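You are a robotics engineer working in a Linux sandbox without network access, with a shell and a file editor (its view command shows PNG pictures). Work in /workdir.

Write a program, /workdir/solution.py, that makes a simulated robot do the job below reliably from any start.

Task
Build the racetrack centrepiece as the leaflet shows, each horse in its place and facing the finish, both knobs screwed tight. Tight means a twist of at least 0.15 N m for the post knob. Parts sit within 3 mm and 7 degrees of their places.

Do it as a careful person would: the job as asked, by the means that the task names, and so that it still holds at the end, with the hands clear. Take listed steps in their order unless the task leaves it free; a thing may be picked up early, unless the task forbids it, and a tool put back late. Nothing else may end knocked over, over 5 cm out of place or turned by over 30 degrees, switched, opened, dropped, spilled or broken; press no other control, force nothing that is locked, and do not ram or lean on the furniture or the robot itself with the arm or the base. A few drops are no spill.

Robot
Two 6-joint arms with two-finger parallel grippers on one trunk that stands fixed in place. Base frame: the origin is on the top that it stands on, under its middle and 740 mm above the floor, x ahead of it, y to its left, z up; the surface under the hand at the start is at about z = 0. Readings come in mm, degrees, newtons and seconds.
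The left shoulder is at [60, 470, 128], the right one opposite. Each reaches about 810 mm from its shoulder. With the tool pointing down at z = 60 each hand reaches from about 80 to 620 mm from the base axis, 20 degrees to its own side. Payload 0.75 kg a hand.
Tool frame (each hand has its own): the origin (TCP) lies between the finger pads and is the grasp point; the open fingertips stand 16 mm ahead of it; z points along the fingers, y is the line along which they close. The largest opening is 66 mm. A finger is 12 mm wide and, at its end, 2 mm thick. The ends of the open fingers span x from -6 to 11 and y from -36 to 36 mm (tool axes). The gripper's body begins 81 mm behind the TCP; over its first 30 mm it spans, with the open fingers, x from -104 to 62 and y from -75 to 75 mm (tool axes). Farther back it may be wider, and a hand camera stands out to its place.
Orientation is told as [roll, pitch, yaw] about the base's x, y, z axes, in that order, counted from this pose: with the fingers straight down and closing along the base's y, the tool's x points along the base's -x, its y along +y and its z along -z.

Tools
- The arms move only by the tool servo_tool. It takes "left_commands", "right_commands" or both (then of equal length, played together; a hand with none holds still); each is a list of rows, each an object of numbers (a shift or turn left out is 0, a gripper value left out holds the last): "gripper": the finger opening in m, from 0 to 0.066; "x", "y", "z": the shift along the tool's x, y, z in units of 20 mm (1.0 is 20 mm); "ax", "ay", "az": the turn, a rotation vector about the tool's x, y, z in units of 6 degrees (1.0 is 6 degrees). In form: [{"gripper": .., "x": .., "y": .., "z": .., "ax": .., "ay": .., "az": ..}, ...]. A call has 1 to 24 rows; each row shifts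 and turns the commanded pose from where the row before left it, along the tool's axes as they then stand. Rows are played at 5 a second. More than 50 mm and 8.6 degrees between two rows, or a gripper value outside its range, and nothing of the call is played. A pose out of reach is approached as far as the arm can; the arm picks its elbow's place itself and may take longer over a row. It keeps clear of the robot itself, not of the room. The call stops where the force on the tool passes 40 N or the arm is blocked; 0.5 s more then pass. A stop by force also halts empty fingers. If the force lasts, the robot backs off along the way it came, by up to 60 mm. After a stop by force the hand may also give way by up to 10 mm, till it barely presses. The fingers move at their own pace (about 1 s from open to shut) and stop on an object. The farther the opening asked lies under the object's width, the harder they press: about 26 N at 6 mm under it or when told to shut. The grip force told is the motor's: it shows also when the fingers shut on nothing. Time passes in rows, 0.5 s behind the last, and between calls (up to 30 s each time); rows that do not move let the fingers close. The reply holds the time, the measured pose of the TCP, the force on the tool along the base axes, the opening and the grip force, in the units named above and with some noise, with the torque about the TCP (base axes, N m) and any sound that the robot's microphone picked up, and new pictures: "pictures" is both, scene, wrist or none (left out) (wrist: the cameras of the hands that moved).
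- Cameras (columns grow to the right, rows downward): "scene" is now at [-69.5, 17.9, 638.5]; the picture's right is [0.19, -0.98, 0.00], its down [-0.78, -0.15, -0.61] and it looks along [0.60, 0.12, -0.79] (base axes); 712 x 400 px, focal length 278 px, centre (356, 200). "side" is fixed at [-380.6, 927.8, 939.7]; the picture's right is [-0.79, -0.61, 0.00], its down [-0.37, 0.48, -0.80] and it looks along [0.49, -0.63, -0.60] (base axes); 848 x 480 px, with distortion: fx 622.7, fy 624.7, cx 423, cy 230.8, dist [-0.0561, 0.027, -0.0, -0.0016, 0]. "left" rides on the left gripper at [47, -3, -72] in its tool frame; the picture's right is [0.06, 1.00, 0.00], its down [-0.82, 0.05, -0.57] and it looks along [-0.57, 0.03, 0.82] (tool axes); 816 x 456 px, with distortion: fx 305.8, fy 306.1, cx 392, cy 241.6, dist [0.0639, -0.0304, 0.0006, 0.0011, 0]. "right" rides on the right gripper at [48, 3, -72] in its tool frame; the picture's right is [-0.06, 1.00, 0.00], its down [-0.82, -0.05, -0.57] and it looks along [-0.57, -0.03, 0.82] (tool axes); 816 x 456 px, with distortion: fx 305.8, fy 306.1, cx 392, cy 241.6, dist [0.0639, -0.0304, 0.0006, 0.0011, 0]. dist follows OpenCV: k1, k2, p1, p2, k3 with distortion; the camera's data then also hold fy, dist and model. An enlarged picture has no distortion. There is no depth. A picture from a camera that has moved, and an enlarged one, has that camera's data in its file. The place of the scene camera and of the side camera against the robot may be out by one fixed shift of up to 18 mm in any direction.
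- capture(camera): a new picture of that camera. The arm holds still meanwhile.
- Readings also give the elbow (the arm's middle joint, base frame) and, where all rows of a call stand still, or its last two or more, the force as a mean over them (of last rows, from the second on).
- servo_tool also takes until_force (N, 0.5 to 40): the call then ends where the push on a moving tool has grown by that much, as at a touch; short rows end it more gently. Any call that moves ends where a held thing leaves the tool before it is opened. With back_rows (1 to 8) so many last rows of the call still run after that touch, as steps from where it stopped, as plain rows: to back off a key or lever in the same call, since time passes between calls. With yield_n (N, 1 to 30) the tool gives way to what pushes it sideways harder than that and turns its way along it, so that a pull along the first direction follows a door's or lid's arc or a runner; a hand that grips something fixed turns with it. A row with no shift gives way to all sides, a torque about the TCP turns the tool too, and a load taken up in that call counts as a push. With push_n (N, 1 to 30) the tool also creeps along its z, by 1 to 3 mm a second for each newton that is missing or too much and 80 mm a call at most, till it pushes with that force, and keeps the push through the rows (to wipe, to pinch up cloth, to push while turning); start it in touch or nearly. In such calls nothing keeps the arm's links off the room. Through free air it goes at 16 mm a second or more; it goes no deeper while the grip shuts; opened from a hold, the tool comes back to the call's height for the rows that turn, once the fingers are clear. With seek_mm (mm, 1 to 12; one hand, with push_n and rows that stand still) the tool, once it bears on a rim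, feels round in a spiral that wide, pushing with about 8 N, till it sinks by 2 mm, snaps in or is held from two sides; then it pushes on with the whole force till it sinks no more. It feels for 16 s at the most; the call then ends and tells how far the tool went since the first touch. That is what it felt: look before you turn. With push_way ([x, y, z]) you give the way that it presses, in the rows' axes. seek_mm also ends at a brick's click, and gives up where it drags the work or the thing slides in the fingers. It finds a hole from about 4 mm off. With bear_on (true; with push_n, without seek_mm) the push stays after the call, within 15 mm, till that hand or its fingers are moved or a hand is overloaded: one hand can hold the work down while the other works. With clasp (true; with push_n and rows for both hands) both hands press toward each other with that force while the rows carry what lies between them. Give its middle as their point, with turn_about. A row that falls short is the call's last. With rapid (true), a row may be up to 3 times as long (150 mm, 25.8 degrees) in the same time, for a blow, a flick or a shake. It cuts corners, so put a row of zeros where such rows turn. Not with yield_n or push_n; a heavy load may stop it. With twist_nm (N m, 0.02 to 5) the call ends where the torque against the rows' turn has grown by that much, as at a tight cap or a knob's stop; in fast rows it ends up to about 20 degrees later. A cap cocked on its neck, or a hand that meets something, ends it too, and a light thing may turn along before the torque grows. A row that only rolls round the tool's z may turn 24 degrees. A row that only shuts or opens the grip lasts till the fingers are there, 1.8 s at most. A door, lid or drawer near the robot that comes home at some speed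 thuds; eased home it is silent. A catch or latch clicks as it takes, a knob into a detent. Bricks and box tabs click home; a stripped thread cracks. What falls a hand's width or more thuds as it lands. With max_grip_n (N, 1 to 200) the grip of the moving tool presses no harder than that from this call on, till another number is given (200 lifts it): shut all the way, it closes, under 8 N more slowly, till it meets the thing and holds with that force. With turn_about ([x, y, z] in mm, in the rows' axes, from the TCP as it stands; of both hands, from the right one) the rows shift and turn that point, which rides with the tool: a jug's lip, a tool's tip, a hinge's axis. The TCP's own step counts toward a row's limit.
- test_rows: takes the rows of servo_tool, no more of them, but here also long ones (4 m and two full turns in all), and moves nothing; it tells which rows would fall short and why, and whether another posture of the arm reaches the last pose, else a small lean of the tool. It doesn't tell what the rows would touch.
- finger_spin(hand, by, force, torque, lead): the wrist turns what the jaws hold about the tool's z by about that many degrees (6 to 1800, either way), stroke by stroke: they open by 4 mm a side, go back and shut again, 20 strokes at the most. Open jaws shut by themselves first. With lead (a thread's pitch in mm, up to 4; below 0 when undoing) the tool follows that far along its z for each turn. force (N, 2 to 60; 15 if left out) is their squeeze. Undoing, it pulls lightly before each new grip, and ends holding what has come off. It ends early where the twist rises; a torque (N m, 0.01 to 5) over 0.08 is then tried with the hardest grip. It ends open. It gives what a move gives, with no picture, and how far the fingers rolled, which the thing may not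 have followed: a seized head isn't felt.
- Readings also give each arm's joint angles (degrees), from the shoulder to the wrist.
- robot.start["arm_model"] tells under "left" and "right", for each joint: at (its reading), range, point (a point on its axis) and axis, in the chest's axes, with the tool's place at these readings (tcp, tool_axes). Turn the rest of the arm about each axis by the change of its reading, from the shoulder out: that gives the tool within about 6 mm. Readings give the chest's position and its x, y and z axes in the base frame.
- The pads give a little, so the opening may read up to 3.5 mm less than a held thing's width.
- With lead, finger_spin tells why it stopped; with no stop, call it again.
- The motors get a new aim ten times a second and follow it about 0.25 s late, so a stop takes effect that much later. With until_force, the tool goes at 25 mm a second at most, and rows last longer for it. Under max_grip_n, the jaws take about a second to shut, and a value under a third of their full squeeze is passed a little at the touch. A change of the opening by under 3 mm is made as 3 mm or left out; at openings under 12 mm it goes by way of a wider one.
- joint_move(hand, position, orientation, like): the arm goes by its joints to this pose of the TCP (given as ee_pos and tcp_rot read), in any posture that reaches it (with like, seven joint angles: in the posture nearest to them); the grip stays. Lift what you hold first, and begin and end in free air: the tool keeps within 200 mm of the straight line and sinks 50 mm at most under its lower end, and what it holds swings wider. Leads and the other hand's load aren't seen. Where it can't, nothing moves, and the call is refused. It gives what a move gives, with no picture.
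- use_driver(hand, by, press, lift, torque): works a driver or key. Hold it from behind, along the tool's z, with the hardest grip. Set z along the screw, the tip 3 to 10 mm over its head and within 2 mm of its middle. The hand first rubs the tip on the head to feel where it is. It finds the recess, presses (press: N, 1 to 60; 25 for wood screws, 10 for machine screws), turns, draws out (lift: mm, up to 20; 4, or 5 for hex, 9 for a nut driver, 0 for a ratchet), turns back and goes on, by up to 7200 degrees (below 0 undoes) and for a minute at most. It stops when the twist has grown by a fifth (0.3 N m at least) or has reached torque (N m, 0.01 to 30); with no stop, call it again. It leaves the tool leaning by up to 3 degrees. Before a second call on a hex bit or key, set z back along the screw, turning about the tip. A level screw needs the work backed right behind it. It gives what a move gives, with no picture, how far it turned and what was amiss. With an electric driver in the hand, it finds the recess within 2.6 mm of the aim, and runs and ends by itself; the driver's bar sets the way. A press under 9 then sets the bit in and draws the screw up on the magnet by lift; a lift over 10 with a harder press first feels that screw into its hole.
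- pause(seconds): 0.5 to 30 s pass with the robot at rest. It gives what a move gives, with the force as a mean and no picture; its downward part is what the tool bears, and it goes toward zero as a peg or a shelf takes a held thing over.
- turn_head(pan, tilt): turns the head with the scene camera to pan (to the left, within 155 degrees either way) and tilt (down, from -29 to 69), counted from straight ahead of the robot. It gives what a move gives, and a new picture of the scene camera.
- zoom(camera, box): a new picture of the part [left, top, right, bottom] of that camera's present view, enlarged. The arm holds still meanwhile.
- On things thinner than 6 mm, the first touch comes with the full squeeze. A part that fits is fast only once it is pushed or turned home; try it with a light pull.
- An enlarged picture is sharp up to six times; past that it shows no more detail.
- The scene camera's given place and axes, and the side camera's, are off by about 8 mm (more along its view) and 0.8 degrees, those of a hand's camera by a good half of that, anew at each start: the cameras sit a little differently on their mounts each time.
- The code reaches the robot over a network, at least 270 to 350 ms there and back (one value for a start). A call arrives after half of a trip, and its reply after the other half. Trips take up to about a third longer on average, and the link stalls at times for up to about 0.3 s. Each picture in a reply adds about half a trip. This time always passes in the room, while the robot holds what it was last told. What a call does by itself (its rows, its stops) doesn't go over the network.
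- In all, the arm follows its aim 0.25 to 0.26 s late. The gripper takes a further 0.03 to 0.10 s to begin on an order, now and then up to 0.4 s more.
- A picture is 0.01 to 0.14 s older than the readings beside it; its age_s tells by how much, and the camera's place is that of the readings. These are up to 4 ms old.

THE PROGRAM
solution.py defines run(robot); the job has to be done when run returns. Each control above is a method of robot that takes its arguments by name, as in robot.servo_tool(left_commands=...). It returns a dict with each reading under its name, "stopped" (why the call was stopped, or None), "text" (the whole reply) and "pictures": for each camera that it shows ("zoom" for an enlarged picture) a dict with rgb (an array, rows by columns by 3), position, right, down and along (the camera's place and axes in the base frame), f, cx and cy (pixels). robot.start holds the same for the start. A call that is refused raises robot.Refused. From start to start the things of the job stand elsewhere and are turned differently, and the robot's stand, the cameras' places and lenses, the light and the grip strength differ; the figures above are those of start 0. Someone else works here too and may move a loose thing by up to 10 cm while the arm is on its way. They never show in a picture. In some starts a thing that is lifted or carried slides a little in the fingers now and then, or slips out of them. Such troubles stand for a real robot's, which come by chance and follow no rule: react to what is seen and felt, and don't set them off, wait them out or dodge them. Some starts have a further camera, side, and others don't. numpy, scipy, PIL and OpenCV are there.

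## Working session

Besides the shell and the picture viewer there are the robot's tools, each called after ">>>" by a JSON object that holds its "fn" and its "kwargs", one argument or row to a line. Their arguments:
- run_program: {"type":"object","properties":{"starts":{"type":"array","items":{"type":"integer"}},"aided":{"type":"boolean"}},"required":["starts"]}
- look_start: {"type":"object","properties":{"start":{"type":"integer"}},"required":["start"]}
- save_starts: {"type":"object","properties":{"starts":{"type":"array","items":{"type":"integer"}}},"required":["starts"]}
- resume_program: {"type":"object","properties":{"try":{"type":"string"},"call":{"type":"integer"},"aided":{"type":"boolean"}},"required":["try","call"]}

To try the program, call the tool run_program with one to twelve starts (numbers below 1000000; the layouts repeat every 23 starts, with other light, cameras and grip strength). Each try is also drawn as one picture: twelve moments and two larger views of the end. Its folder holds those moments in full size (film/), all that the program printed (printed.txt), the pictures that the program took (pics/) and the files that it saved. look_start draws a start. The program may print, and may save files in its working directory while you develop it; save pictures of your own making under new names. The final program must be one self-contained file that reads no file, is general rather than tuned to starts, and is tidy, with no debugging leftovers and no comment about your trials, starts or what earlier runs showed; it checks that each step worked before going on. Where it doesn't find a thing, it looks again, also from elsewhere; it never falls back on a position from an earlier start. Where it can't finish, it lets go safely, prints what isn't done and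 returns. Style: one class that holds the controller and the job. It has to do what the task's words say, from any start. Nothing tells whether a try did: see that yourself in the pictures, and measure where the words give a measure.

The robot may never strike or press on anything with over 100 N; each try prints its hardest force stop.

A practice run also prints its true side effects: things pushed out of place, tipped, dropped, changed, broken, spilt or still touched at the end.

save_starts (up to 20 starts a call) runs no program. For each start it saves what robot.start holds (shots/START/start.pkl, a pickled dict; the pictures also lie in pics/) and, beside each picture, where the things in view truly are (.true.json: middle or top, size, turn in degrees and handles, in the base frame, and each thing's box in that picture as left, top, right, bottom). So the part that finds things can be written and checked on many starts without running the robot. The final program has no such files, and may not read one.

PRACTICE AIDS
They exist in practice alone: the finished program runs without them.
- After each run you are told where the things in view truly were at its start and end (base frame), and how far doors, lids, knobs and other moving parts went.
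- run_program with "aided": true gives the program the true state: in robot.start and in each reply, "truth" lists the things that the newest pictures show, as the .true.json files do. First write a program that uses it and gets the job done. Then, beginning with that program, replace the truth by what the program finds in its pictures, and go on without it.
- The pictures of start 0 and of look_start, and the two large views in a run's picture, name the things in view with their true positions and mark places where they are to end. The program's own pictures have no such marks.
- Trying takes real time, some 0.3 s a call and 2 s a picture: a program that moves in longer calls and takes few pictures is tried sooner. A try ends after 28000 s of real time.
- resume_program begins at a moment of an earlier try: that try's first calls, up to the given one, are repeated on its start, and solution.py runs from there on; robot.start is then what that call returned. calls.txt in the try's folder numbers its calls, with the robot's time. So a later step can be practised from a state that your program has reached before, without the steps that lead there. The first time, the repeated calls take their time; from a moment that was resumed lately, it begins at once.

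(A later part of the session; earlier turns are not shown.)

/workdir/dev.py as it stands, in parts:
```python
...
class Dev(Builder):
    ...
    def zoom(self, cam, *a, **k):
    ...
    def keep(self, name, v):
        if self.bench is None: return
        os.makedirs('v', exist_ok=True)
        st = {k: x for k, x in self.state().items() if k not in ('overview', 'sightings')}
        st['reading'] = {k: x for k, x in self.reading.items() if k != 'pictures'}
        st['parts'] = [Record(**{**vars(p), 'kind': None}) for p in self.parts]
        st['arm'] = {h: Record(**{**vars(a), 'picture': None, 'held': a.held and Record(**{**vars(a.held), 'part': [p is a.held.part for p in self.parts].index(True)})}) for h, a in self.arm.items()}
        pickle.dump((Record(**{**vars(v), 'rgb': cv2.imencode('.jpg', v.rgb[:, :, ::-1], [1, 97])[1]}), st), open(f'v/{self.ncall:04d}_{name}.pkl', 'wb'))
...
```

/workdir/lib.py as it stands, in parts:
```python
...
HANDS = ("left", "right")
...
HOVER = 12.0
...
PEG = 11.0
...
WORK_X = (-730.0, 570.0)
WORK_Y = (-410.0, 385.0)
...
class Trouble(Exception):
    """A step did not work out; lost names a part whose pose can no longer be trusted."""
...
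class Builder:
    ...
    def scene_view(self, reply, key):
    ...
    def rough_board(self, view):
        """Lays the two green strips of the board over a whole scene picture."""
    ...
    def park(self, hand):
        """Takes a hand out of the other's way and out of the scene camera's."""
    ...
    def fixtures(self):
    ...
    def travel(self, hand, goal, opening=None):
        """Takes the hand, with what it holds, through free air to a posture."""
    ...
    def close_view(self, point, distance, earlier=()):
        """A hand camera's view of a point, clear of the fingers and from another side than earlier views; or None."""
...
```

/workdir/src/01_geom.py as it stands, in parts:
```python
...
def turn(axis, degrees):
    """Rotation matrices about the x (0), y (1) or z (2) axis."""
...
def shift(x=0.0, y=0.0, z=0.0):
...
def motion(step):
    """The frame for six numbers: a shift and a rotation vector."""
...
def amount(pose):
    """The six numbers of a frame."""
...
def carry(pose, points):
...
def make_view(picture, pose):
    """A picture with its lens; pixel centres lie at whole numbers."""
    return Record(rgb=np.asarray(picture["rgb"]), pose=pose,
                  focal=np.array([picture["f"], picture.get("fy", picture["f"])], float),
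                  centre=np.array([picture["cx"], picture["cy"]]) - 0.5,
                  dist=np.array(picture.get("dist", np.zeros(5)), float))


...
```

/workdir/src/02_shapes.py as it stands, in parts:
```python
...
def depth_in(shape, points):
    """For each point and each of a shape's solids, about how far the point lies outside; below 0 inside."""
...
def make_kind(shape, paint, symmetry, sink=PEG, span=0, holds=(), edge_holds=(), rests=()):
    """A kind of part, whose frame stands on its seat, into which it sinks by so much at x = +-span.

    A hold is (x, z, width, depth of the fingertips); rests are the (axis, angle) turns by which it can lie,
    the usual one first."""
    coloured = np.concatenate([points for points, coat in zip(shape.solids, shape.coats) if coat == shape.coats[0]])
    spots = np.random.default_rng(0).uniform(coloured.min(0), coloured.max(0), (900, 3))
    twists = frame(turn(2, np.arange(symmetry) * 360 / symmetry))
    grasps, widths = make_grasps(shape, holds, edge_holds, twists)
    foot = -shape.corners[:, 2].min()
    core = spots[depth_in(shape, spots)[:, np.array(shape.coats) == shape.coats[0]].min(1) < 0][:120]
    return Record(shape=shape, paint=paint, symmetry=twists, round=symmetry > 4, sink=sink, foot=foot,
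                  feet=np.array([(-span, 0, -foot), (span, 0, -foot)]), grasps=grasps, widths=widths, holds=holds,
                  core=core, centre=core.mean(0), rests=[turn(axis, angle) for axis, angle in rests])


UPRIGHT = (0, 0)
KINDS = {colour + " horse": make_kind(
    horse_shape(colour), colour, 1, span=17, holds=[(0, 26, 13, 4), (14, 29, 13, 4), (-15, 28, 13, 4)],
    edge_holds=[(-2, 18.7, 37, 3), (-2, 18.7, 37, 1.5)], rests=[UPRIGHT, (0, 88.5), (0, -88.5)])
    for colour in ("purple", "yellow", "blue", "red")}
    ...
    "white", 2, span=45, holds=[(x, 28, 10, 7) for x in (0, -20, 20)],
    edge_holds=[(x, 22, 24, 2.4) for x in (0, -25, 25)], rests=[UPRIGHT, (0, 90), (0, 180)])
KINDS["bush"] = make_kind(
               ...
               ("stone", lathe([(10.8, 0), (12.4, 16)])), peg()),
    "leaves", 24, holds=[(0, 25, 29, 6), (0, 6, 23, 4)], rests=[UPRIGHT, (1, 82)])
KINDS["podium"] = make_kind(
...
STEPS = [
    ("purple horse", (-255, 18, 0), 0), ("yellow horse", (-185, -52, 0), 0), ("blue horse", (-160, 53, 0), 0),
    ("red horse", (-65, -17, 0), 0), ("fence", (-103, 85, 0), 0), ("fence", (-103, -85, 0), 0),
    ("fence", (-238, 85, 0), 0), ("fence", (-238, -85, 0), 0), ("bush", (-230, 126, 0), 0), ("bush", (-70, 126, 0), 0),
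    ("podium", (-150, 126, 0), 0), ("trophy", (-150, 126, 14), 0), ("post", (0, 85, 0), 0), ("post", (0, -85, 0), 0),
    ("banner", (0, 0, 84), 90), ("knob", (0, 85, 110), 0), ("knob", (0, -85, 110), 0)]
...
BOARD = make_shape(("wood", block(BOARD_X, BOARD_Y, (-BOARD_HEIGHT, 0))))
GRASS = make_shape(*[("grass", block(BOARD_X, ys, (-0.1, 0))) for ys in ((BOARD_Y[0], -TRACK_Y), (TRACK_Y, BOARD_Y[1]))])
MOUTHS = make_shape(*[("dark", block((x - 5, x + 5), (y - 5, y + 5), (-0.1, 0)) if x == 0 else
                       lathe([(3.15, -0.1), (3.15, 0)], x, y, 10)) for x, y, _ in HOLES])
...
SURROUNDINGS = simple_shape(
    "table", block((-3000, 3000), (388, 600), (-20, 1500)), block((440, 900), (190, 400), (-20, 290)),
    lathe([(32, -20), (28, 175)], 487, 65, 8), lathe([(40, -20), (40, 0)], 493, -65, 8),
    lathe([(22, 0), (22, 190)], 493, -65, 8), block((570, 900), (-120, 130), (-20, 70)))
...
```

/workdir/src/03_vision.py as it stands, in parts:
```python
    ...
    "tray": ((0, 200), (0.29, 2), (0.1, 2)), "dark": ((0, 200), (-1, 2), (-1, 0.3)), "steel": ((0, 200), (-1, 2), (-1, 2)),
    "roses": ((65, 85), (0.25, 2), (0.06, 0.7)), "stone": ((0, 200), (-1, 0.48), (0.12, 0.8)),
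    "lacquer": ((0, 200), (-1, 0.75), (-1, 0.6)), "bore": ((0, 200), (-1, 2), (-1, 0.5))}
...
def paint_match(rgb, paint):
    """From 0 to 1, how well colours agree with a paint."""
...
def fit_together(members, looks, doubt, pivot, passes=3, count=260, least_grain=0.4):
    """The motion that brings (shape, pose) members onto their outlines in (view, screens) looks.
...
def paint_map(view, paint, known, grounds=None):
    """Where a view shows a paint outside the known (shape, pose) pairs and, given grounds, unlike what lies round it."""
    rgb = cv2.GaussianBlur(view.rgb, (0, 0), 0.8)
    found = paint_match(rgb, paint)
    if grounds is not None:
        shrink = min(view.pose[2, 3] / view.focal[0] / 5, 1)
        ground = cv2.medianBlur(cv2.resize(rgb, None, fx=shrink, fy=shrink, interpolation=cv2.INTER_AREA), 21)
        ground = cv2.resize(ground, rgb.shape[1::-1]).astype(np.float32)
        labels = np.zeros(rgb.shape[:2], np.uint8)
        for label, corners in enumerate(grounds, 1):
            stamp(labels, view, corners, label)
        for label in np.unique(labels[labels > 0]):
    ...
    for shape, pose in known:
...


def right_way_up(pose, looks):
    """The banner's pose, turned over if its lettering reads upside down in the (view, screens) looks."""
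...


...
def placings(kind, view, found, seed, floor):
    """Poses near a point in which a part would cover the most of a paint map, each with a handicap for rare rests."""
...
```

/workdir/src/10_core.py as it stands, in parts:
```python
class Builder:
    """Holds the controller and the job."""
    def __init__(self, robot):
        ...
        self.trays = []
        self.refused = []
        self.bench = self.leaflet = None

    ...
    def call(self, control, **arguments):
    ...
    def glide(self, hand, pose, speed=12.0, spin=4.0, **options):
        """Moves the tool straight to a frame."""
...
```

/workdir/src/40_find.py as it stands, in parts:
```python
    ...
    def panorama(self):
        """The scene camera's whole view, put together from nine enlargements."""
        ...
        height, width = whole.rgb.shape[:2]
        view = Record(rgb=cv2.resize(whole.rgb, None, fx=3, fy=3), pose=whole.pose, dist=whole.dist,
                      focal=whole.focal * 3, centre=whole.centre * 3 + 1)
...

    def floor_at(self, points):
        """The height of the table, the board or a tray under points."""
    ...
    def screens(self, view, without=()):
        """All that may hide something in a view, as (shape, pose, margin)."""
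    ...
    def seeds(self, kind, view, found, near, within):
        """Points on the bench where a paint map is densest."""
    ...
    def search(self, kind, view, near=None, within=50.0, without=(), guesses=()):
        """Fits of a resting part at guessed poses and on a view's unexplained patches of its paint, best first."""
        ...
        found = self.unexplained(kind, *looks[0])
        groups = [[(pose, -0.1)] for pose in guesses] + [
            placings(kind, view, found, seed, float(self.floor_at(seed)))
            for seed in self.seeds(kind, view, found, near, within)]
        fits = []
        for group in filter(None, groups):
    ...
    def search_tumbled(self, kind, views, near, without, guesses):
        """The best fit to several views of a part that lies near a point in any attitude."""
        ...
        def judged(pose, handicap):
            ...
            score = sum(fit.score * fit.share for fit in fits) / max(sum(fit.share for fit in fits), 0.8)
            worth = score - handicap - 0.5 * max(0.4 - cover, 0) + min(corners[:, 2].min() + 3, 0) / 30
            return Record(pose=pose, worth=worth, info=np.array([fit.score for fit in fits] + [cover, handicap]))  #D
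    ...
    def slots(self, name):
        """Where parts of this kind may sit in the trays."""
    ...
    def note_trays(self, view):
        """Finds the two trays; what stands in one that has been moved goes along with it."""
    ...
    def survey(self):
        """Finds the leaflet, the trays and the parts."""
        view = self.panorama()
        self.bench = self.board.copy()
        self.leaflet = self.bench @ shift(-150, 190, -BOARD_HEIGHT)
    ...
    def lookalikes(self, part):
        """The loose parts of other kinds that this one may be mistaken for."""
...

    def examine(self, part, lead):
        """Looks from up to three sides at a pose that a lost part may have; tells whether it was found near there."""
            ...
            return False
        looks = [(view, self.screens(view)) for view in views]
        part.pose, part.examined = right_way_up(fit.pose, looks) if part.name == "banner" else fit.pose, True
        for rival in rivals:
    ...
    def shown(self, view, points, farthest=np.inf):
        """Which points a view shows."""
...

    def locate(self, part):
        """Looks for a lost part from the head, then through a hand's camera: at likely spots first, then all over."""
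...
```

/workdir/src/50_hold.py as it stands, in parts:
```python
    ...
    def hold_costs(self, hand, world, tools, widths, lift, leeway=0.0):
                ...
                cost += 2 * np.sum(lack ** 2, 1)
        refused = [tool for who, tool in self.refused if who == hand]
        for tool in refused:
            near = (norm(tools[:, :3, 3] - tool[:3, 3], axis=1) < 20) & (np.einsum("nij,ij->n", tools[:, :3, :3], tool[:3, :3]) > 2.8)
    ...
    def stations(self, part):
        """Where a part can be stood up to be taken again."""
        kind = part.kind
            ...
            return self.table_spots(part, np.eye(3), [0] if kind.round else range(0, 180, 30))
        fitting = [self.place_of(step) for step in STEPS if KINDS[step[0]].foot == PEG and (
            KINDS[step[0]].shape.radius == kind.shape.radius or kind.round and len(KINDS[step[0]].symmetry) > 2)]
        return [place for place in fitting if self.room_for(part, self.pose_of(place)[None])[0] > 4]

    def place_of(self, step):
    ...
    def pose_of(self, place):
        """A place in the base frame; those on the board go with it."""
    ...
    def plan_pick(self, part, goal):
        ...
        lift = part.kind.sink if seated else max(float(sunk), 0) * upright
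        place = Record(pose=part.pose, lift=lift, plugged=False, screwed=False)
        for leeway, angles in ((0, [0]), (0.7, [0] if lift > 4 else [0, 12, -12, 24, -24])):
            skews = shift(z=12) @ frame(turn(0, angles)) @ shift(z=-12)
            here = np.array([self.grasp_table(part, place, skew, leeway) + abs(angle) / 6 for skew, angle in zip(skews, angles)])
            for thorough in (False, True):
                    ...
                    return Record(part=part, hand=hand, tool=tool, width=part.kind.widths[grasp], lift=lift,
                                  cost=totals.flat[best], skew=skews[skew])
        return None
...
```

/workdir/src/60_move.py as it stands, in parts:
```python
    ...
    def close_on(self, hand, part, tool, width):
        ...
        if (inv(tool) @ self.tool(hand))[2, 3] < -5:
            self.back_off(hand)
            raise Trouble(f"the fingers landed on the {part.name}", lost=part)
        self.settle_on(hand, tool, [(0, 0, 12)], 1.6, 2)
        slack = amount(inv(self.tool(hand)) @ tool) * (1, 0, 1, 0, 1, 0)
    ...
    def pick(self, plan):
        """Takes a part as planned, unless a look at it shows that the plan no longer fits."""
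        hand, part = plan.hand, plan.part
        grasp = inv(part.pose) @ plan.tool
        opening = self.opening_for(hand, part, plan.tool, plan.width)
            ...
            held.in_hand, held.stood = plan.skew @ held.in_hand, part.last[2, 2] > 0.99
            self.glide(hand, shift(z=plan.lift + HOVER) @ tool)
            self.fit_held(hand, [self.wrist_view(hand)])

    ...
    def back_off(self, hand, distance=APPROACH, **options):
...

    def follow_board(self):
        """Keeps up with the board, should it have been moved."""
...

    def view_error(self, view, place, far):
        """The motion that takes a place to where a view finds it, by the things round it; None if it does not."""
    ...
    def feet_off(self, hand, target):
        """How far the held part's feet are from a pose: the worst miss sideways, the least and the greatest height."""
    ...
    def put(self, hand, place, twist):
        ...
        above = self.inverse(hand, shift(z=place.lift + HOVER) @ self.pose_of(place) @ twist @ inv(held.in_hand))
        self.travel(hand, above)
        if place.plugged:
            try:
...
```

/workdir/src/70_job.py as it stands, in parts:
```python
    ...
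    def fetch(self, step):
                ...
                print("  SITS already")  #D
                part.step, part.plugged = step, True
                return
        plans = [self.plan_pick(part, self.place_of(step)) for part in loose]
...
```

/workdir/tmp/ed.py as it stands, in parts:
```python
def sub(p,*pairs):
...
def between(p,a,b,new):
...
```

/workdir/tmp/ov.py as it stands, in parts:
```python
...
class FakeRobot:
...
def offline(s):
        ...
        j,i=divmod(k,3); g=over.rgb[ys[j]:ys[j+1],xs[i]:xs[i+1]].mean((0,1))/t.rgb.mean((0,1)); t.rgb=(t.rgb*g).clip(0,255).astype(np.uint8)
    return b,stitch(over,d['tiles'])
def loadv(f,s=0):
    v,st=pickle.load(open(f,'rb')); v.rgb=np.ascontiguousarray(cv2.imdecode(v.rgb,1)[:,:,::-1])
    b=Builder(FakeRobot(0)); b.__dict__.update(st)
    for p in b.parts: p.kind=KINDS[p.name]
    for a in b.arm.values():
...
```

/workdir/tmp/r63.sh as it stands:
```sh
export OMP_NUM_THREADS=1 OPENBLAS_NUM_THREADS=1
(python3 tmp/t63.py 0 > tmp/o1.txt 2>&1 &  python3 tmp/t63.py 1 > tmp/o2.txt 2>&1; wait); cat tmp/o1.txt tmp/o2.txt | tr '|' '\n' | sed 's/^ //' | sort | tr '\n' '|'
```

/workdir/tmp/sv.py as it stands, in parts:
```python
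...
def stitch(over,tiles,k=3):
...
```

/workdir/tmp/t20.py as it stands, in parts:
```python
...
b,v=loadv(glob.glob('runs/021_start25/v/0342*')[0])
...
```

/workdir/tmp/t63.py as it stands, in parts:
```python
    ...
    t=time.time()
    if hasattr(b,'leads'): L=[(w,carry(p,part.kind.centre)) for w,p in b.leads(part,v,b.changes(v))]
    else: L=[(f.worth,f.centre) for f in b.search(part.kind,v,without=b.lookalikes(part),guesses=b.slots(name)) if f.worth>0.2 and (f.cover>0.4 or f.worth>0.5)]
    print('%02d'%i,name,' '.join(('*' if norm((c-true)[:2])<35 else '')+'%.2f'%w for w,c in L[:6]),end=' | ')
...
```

View /workdir/tmp/a.png

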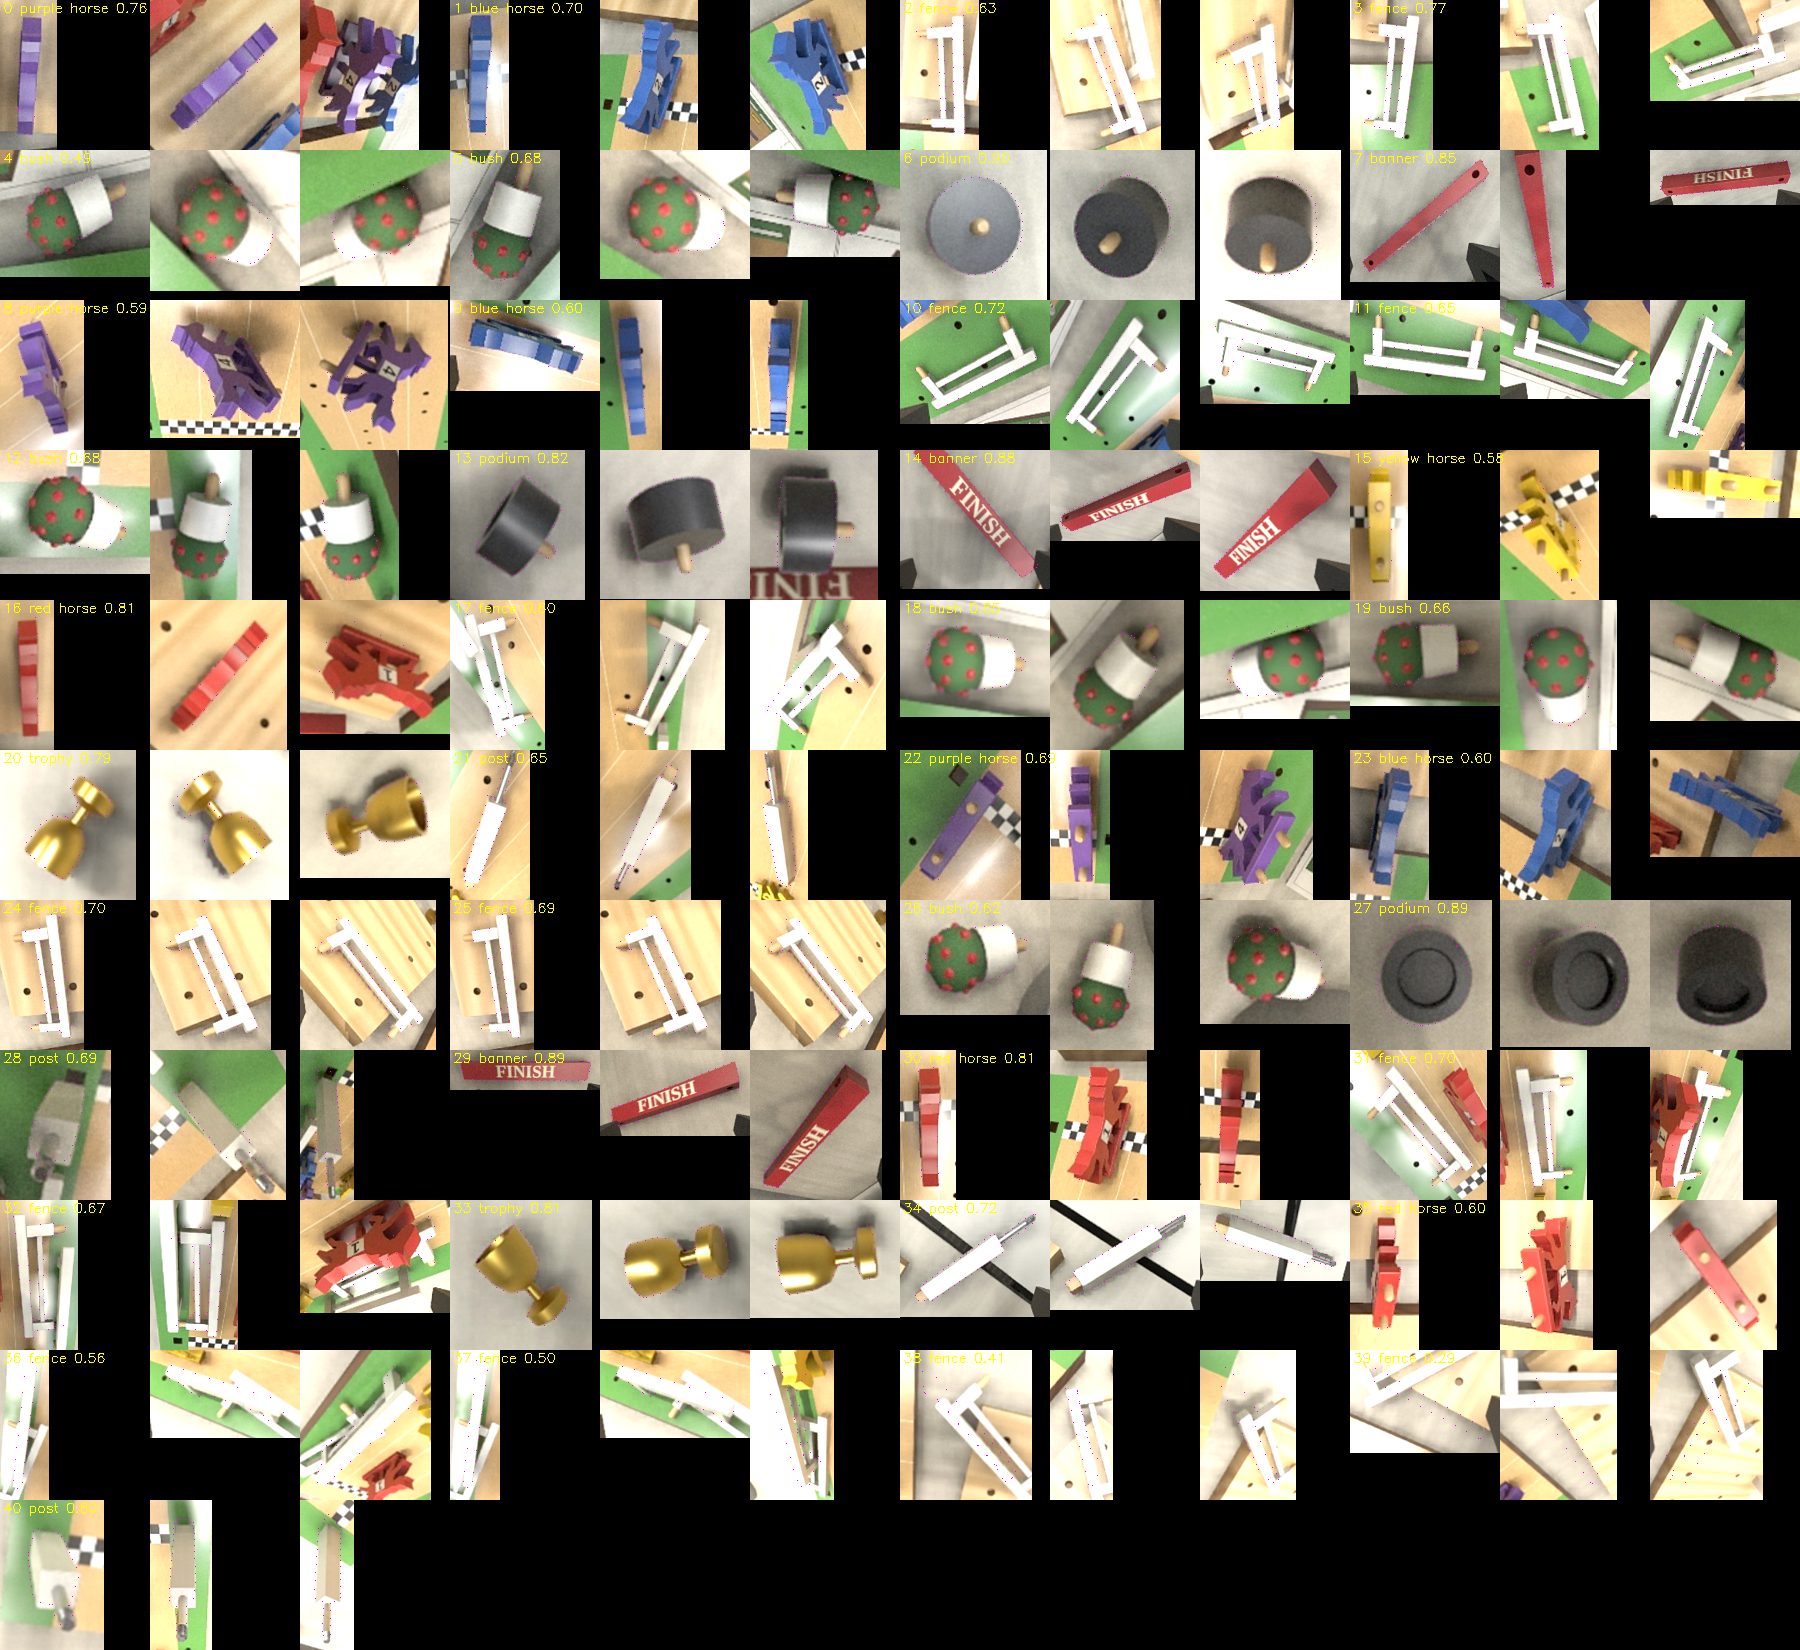

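```bash
cd /workdir && cat > tmp/e1.py <<'EOF'
from ed import *
sub('src/01_geom.py',
('''    """A picture with its lens; pixel centres lie at whole numbers."""
    return Record(rgb=np.asarray(picture["rgb"]), pose=pose,''','''    """A picture with its lens; pixel centres lie at whole numbers. mask tells where to search it for parts."""
    return Record(rgb=np.asarray(picture["rgb"]), pose=pose, mask=1.0,'''))
sub('src/02_shapes.py',
('edge_holds=[(-2, 18.7, 37, 3), (-2, 18.7, 37, 1.5)], rests=[UPRIGHT, (0, 88.5), (0, -88.5)])',
 'edge_holds=[(-2, 21, 42, 3), (-2, 21, 42, 1.5)], rests=[UPRIGHT, (0, 88.5), (0, -88.5), (1, 184.7)])'),
('edge_holds=[(x, 22, 24, 2.4) for x in (0, -25, 25)], rests=[UPRIGHT, (0, 90), (0, 180)])',
 'edge_holds=[(x, 22, 24, 2.4) for x in (0, -25, 25)] + [(x, 29, 10, 2.4) for x in (-57, 57)],\n    rests=[UPRIGHT, (0, 90), (0, 180)])'),
('rests=[UPRIGHT, (1, 82)])','rests=[UPRIGHT, (1, 82), (1, 160)])'),
('return Record(shape=shape, paint=paint, symmetry=twists, round=symmetry > 4, sink=sink, foot=foot,',
 'return Record(shape=shape, paint=paint, symmetry=twists, round=symmetry > 4, snug=symmetry > 4 and foot > 0, sink=sink, foot=foot,'))
sub('src/03_vision.py',
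('"stone": ((0, 200), (-1, 0.48), (0.12, 0.8))','"stone": ((0, 200), (-1, 0.48), (0.12, 2))'),
('''def right_way_up(pose, looks):''','''def changed_since(view, earlier):
    """The view, masked to where it differs from an earlier one of the same camera."""
    new, old = (cv2.GaussianBlur(rgb.astype(np.float32), (0, 0), 1.5) + 1 for rgb in (view.rgb, earlier.rgb))
    old *= np.median((new / old)[::8, ::8], (0, 1))
    return Record(**{**vars(view), "mask": np.clip(norm(new - old, axis=2) / (old.mean(2) + 30) / 0.12 - 1, 0, 1)})


def right_way_up(pose, looks):'''),
('''    found = paint_match(rgb, paint)
    if grounds''','''    found = paint_match(rgb, paint) * view.mask
    if grounds'''))
sub('src/10_core.py',('self.bench = self.leaflet = None','self.bench = self.leaflet = self.first_view = None'))
sub('src/40_find.py',
('pose=whole.pose, dist=whole.dist,','pose=whole.pose, dist=whole.dist, mask=1.0,'),
('''        groups = [[(pose, -0.1)] for pose in guesses] + [
            placings(kind, view, found, seed, float(self.floor_at(seed)))
            for seed in self.seeds(kind, view, found, near, within)]
''','''        around = turn(2, np.arange(0, 360, 45)) @ (0 if near is None else kind.shape.radius / 2, 0, 0)
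        groups = [[(pose, -0.1)] for pose in guesses] + [
            placings(kind, view, found, seed, floor) for seed in self.seeds(kind, view, found, near, within)
            for floor in np.unique(self.floor_at(seed + around))]
'''),
('''        view = self.panorama()
        self.bench''','''        view = self.first_view = self.panorama()
        self.bench'''),
('worth = score - handicap - 0.5 * max(0.4 - cover, 0)','worth = score - handicap - max(0.4 - cover, 0)'))
between('src/40_find.py','    def examine(self','        looks = [(view, self.screens(view)) for view in views]\n        part.pose, part.ex','''    def leads(self, part, view, least=0.2):
        """The likeliest poses of a lost part in a view."""
        fits = self.search(part.kind, view, without=self.lookalikes(part), guesses=self.slots(part.name))
        print("  leads", *["%.2f/%.2f %s" % (fit.worth, fit.cover, fit.centre.round()) for fit in fits if fit.cover > 0.35][:3])  #D
        return [fit.pose for fit in fits if fit.worth > least and fit.cover > 0.35][:3]

    def examine(self, part, lead, least):
        """Looks from up to three sides at a pose that a lost part may have; tells whether a fit that good was found there."""
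        rivals, views, spot = self.lookalikes(part), [], carry(lead, part.kind.centre)
        guesses = [pose for pose in self.slots(part.name) + [lead] if norm(carry(pose, part.kind.centre) - spot) < 40]
        while len(views) < 3 and (view := self.close_view(spot, 150 + part.kind.shape.radius, views)):
            views.append(view)
            fits = [fit for fit in self.search(part.kind, view, spot, without=rivals, guesses=guesses) if fit.cover > 0.25]
            print(f"  [{self.ncall}] lead", spot, *["%.2f %.2f %s" % (fit.worth, fit.cover, fit.centre) for fit in fits[:1]])  #D
            if len(views) == 1 and not fits:
                return False
            spot = fits[0].centre if len(views) == 1 else spot
        if not views:
            return False
        fit = self.search_tumbled(part.kind, views, spot, rivals, guesses)
        print("  examined %.2f" % fit.worth, fit.info, amount(fit.pose))  #D
        if fit.worth < least + 0.1 * (len(views) == 1) or any(
                self.search_tumbled(KINDS[name], views, spot, rivals, []).worth > fit.worth for name in {rival.name for rival in rivals}):
            return False
''')
between('src/40_find.py','    def locate(self',None,'''    def clues(self, part):
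        """Poses that a lost part may have, each with the fit that would prove it.

        First come what has newly turned up in the head's view and where the part was last, then all the rest of
        that view, and then a hand's camera goes over the whole bench."""
        view = self.panorama()
        self.note_trays(view)
        print(f"[{self.ncall}] LOCATE", part.name, "t", self.reading["t"])  #D
        cells = carry(self.bench, np.stack(np.meshgrid(np.arange(*WORK_X, 50) + 25, np.arange(*WORK_Y, 50) + 25, 5), -1).reshape(-1, 3))
        cells = cells[np.all([depth_in(shape, carry(inv(pose), cells)).min(1) > 10
                              for shape, pose in self.fixtures() + [(SURROUNDINGS, self.bench)]], 0)]
        cells = cells[np.argsort(self.shown(view, cells), kind="stable")]
        clues = [(lead, 0.55) for lead in self.leads(part, view)]
        if part.last is not None:
            news = self.leads(part, changed_since(view, self.first_view), 0.1)
            clues = [(lead, 0.45) for lead in news + [part.last]] + clues
        yield from clues
        while len(cells):
            view, cells = self.close_view(cells[0], 260), cells[1:]
            if view is not None:
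                cells = cells[~self.shown(view, cells, 420)]
                yield from ((lead, 0.55) for lead in self.leads(part, view, 0.3))

    def locate(self, part):
        """Looks for a part whose place is unknown."""
        for hand in HANDS:
            self.park(hand)
        self.follow_board()
        tried = []
        for lead, least in self.clues(part):
            spot = carry(lead, part.kind.centre)
            if all(norm(spot - other) > 30 for other in tried):
                tried.append(spot)
                if self.examine(part, lead, least):
                    return
        raise Trouble(f"a {part.name} was not found")
''')
sub('src/50_hold.py',
('''        fitting = [self.place_of(step) for step in STEPS if KINDS[step[0]].foot == PEG and (
            KINDS[step[0]].shape.radius == kind.shape.radius or kind.round and len(KINDS[step[0]].symmetry) > 2)]
''','''        like = KINDS["post"] if kind.snug else kind
        fitting = [self.place_of(step) for step in STEPS if np.array_equal(KINDS[step[0]].feet, like.feet)]
'''),
('"""Where a part can be stood up to be taken again."""','"""Where a part can be stood up to be taken again; a peg that would stick in a round hole goes into a post\'s socket."""'),
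('''        place = Record(pose=part.pose, lift=lift, plugged=False, screwed=False)
''','''        place = Record(pose=part.pose, lift=lift, plugged=False, screwed=False)
        off = (part.pose - self.pose_of(goal))[:3, 3]
        wedged = part.kind.snug and norm(off[:2]) < 6 and off[2] < PEG - 3
'''),
('cost=totals.flat[best], skew=skews[skew])','cost=totals.flat[best], skew=skews[skew], wedged=wedged)'))
between('src/60_move.py','    def follow_board(self):','    def view_error(','''    def move_board(self, pose):
        for part in self.parts:
            if part.plugged:
                part.pose = pose @ inv(self.board) @ part.pose
        self.board = pose

    def follow_board(self):
        """Keeps up with the board, should it have been moved."""
        def best_fit(starts):
            view = self.zoom("scene", carry(self.board, BOARD.corners))
            looks, pivot, fits = [(view, self.screens(view))], shift(*carry(self.board, BOARD.middle)), []
            for pose in pivot @ motion(starts) @ inv(pivot) @ self.board:
                fit = fit_together([(GRASS, pose), (MOUTHS, pose)], looks, (4, 4, 0, 0, 0, 1), pivot, 4, 500)
                fits.append(Record(score=fit.score, pose=fit.move @ pose))
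            return max(fits, key=lambda fit: fit.score)

        before, fit = self.board, best_fit(np.zeros((1, 6)))
        print("  board %.2f" % fit.score, amount(inv(self.board) @ fit.pose))  #D
        if fit.score < 0.5 and (guess := self.rough_board(self.scene_view(self.call("capture", camera="scene"), "scene"))) is not None:
            self.move_board(shift(z=before[2, 3] - guess[2, 3]) @ guess)
            again = best_fit([(x, y, 0, 0, 0, yaw) for x, y, yaw in product((-15, 0, 15), (-15, 0, 15), (-4, 0, 4))])
            fit = max(fit, again, key=lambda fit: fit.score)
        self.move_board(fit.pose if fit.score > 0.4 else before)

''')
sub('src/60_move.py',
('''            self.back_off(hand)
            raise Trouble(f"the fingers landed''','''            self.back_off(hand)
            self.refused.append((hand, tool))
            raise Trouble(f"the fingers landed'''),
('''            self.back_off(hand)
            raise Trouble(f"the {part.name} was missed"''','''            self.back_off(hand)
            self.refused.append((hand, tool))
            raise Trouble(f"the {part.name} was missed"'''),
('''            self.glide(hand, shift(z=plan.lift + HOVER) @ tool)
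''','''            if not plan.wedged:
                self.glide(hand, shift(z=plan.lift + HOVER) @ tool)
'''),
('''        """Takes a part as planned, unless a look at it shows that the plan no longer fits."""''','''        """Takes a part as planned, unless a look at it shows that the plan no longer fits.

        One that is wedged halfway into its seat is only gripped, as a pull would lift the board."""'''),
('''        self.travel(hand, above)
        if place.plugged:''','''        miss, _, height = self.feet_off(hand, self.pose_of(place) @ twist)
        if miss > 6 or height > place.lift:
            self.travel(hand, above)
        if place.plugged:'''))
sub('src/70_job.py',
('''                part.step, part.plugged = step, True
''','''                vars(part).update(step=step, plugged=True, pose=self.pose_of(self.place_of(step)) if step[0] != "knob" else part.pose)
'''))
sub('dev.py',("if k not in ('overview', 'sightings')}","if k not in ('overview', 'sightings', 'first_view')}"))
sub('tmp/ov.py',("    b=Builder(FakeRobot(0)); b.__dict__.update(st)\n    for p in b.parts: p.kind","    v.mask=1.0; b=Builder(FakeRobot(0)); b.__dict__.update(st)\n    for p in b.parts: p.kind"),
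("    return b,stitch(over,d['tiles'])","    v=stitch(over,d['tiles']); v.mask=1.0\n    return b,v"))
sub('tmp/t63.py',("    if hasattr(b,'leads'): L=[(w,carry(p,part.kind.centre)) for w,p in b.leads(part,v,b.changes(v))]\n    else: L=[(f.worth,f.centre) for f in b.search(part.kind,v,without=b.lookalikes(part),guesses=b.slots(name)) if f.worth>0.2 and (f.cover>0.4 or f.worth>0.5)]",
"    v=changed_since(v,b.first_view); L=[(f.worth,f.centre) for f in b.search(part.kind,v,without=b.lookalikes(part),guesses=b.slots(name)) if f.worth>0.1 and f.cover>0.35]"))
EOF
python3 tmp/e1.py; sed -i 's/self\.refused/self.failed/g; s/refused = \[tool for who/failed = [tool for who/; s/for tool in refused:/for tool in failed:/' src/*.py; ./mkx.sh e16; bash tmp/r63.sh
```

```text
00 purple horse  |01 blue horse *0.76 |02 fence 0.35 |03 fence *0.63 |04 bush 0.62 |05 podium *0.85 |06 post *0.60 0.32 0.30 0.27 |07 banner *0.96 |08 purple horse  |09 blue horse *0.73 |10 fence *0.61 |11 fence *0.46 |12 bush  |13 podium *0.87 |14 post *0.32 |15 banner *0.70 |16 yellow horse  |17 red horse  |18 fence *0.54 |19 fence 0.42 |20 bush *0.61 0.13 |21 trophy *0.63 0.42 |22 post *0.62 0.31 |23 purple horse  |24 blue horse *0.77 |25 fence 0.34 |26 fence 0.32 *0.26 |27 bush *0.55 |28 podium  |29 post *0.87 0.24 |30 banner *0.86 |31 red horse  |32 fence *0.58 0.31 |33 bush  |34 trophy *0.74 0.38 0.34 |35 post *0.58 0.23 0.17 0.12 |36 red horse  |37 fence *0.48 0.35 |38 fence 0.45 0.45 0.37 |39 bush  |40 post 0.30 0.14 |
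```

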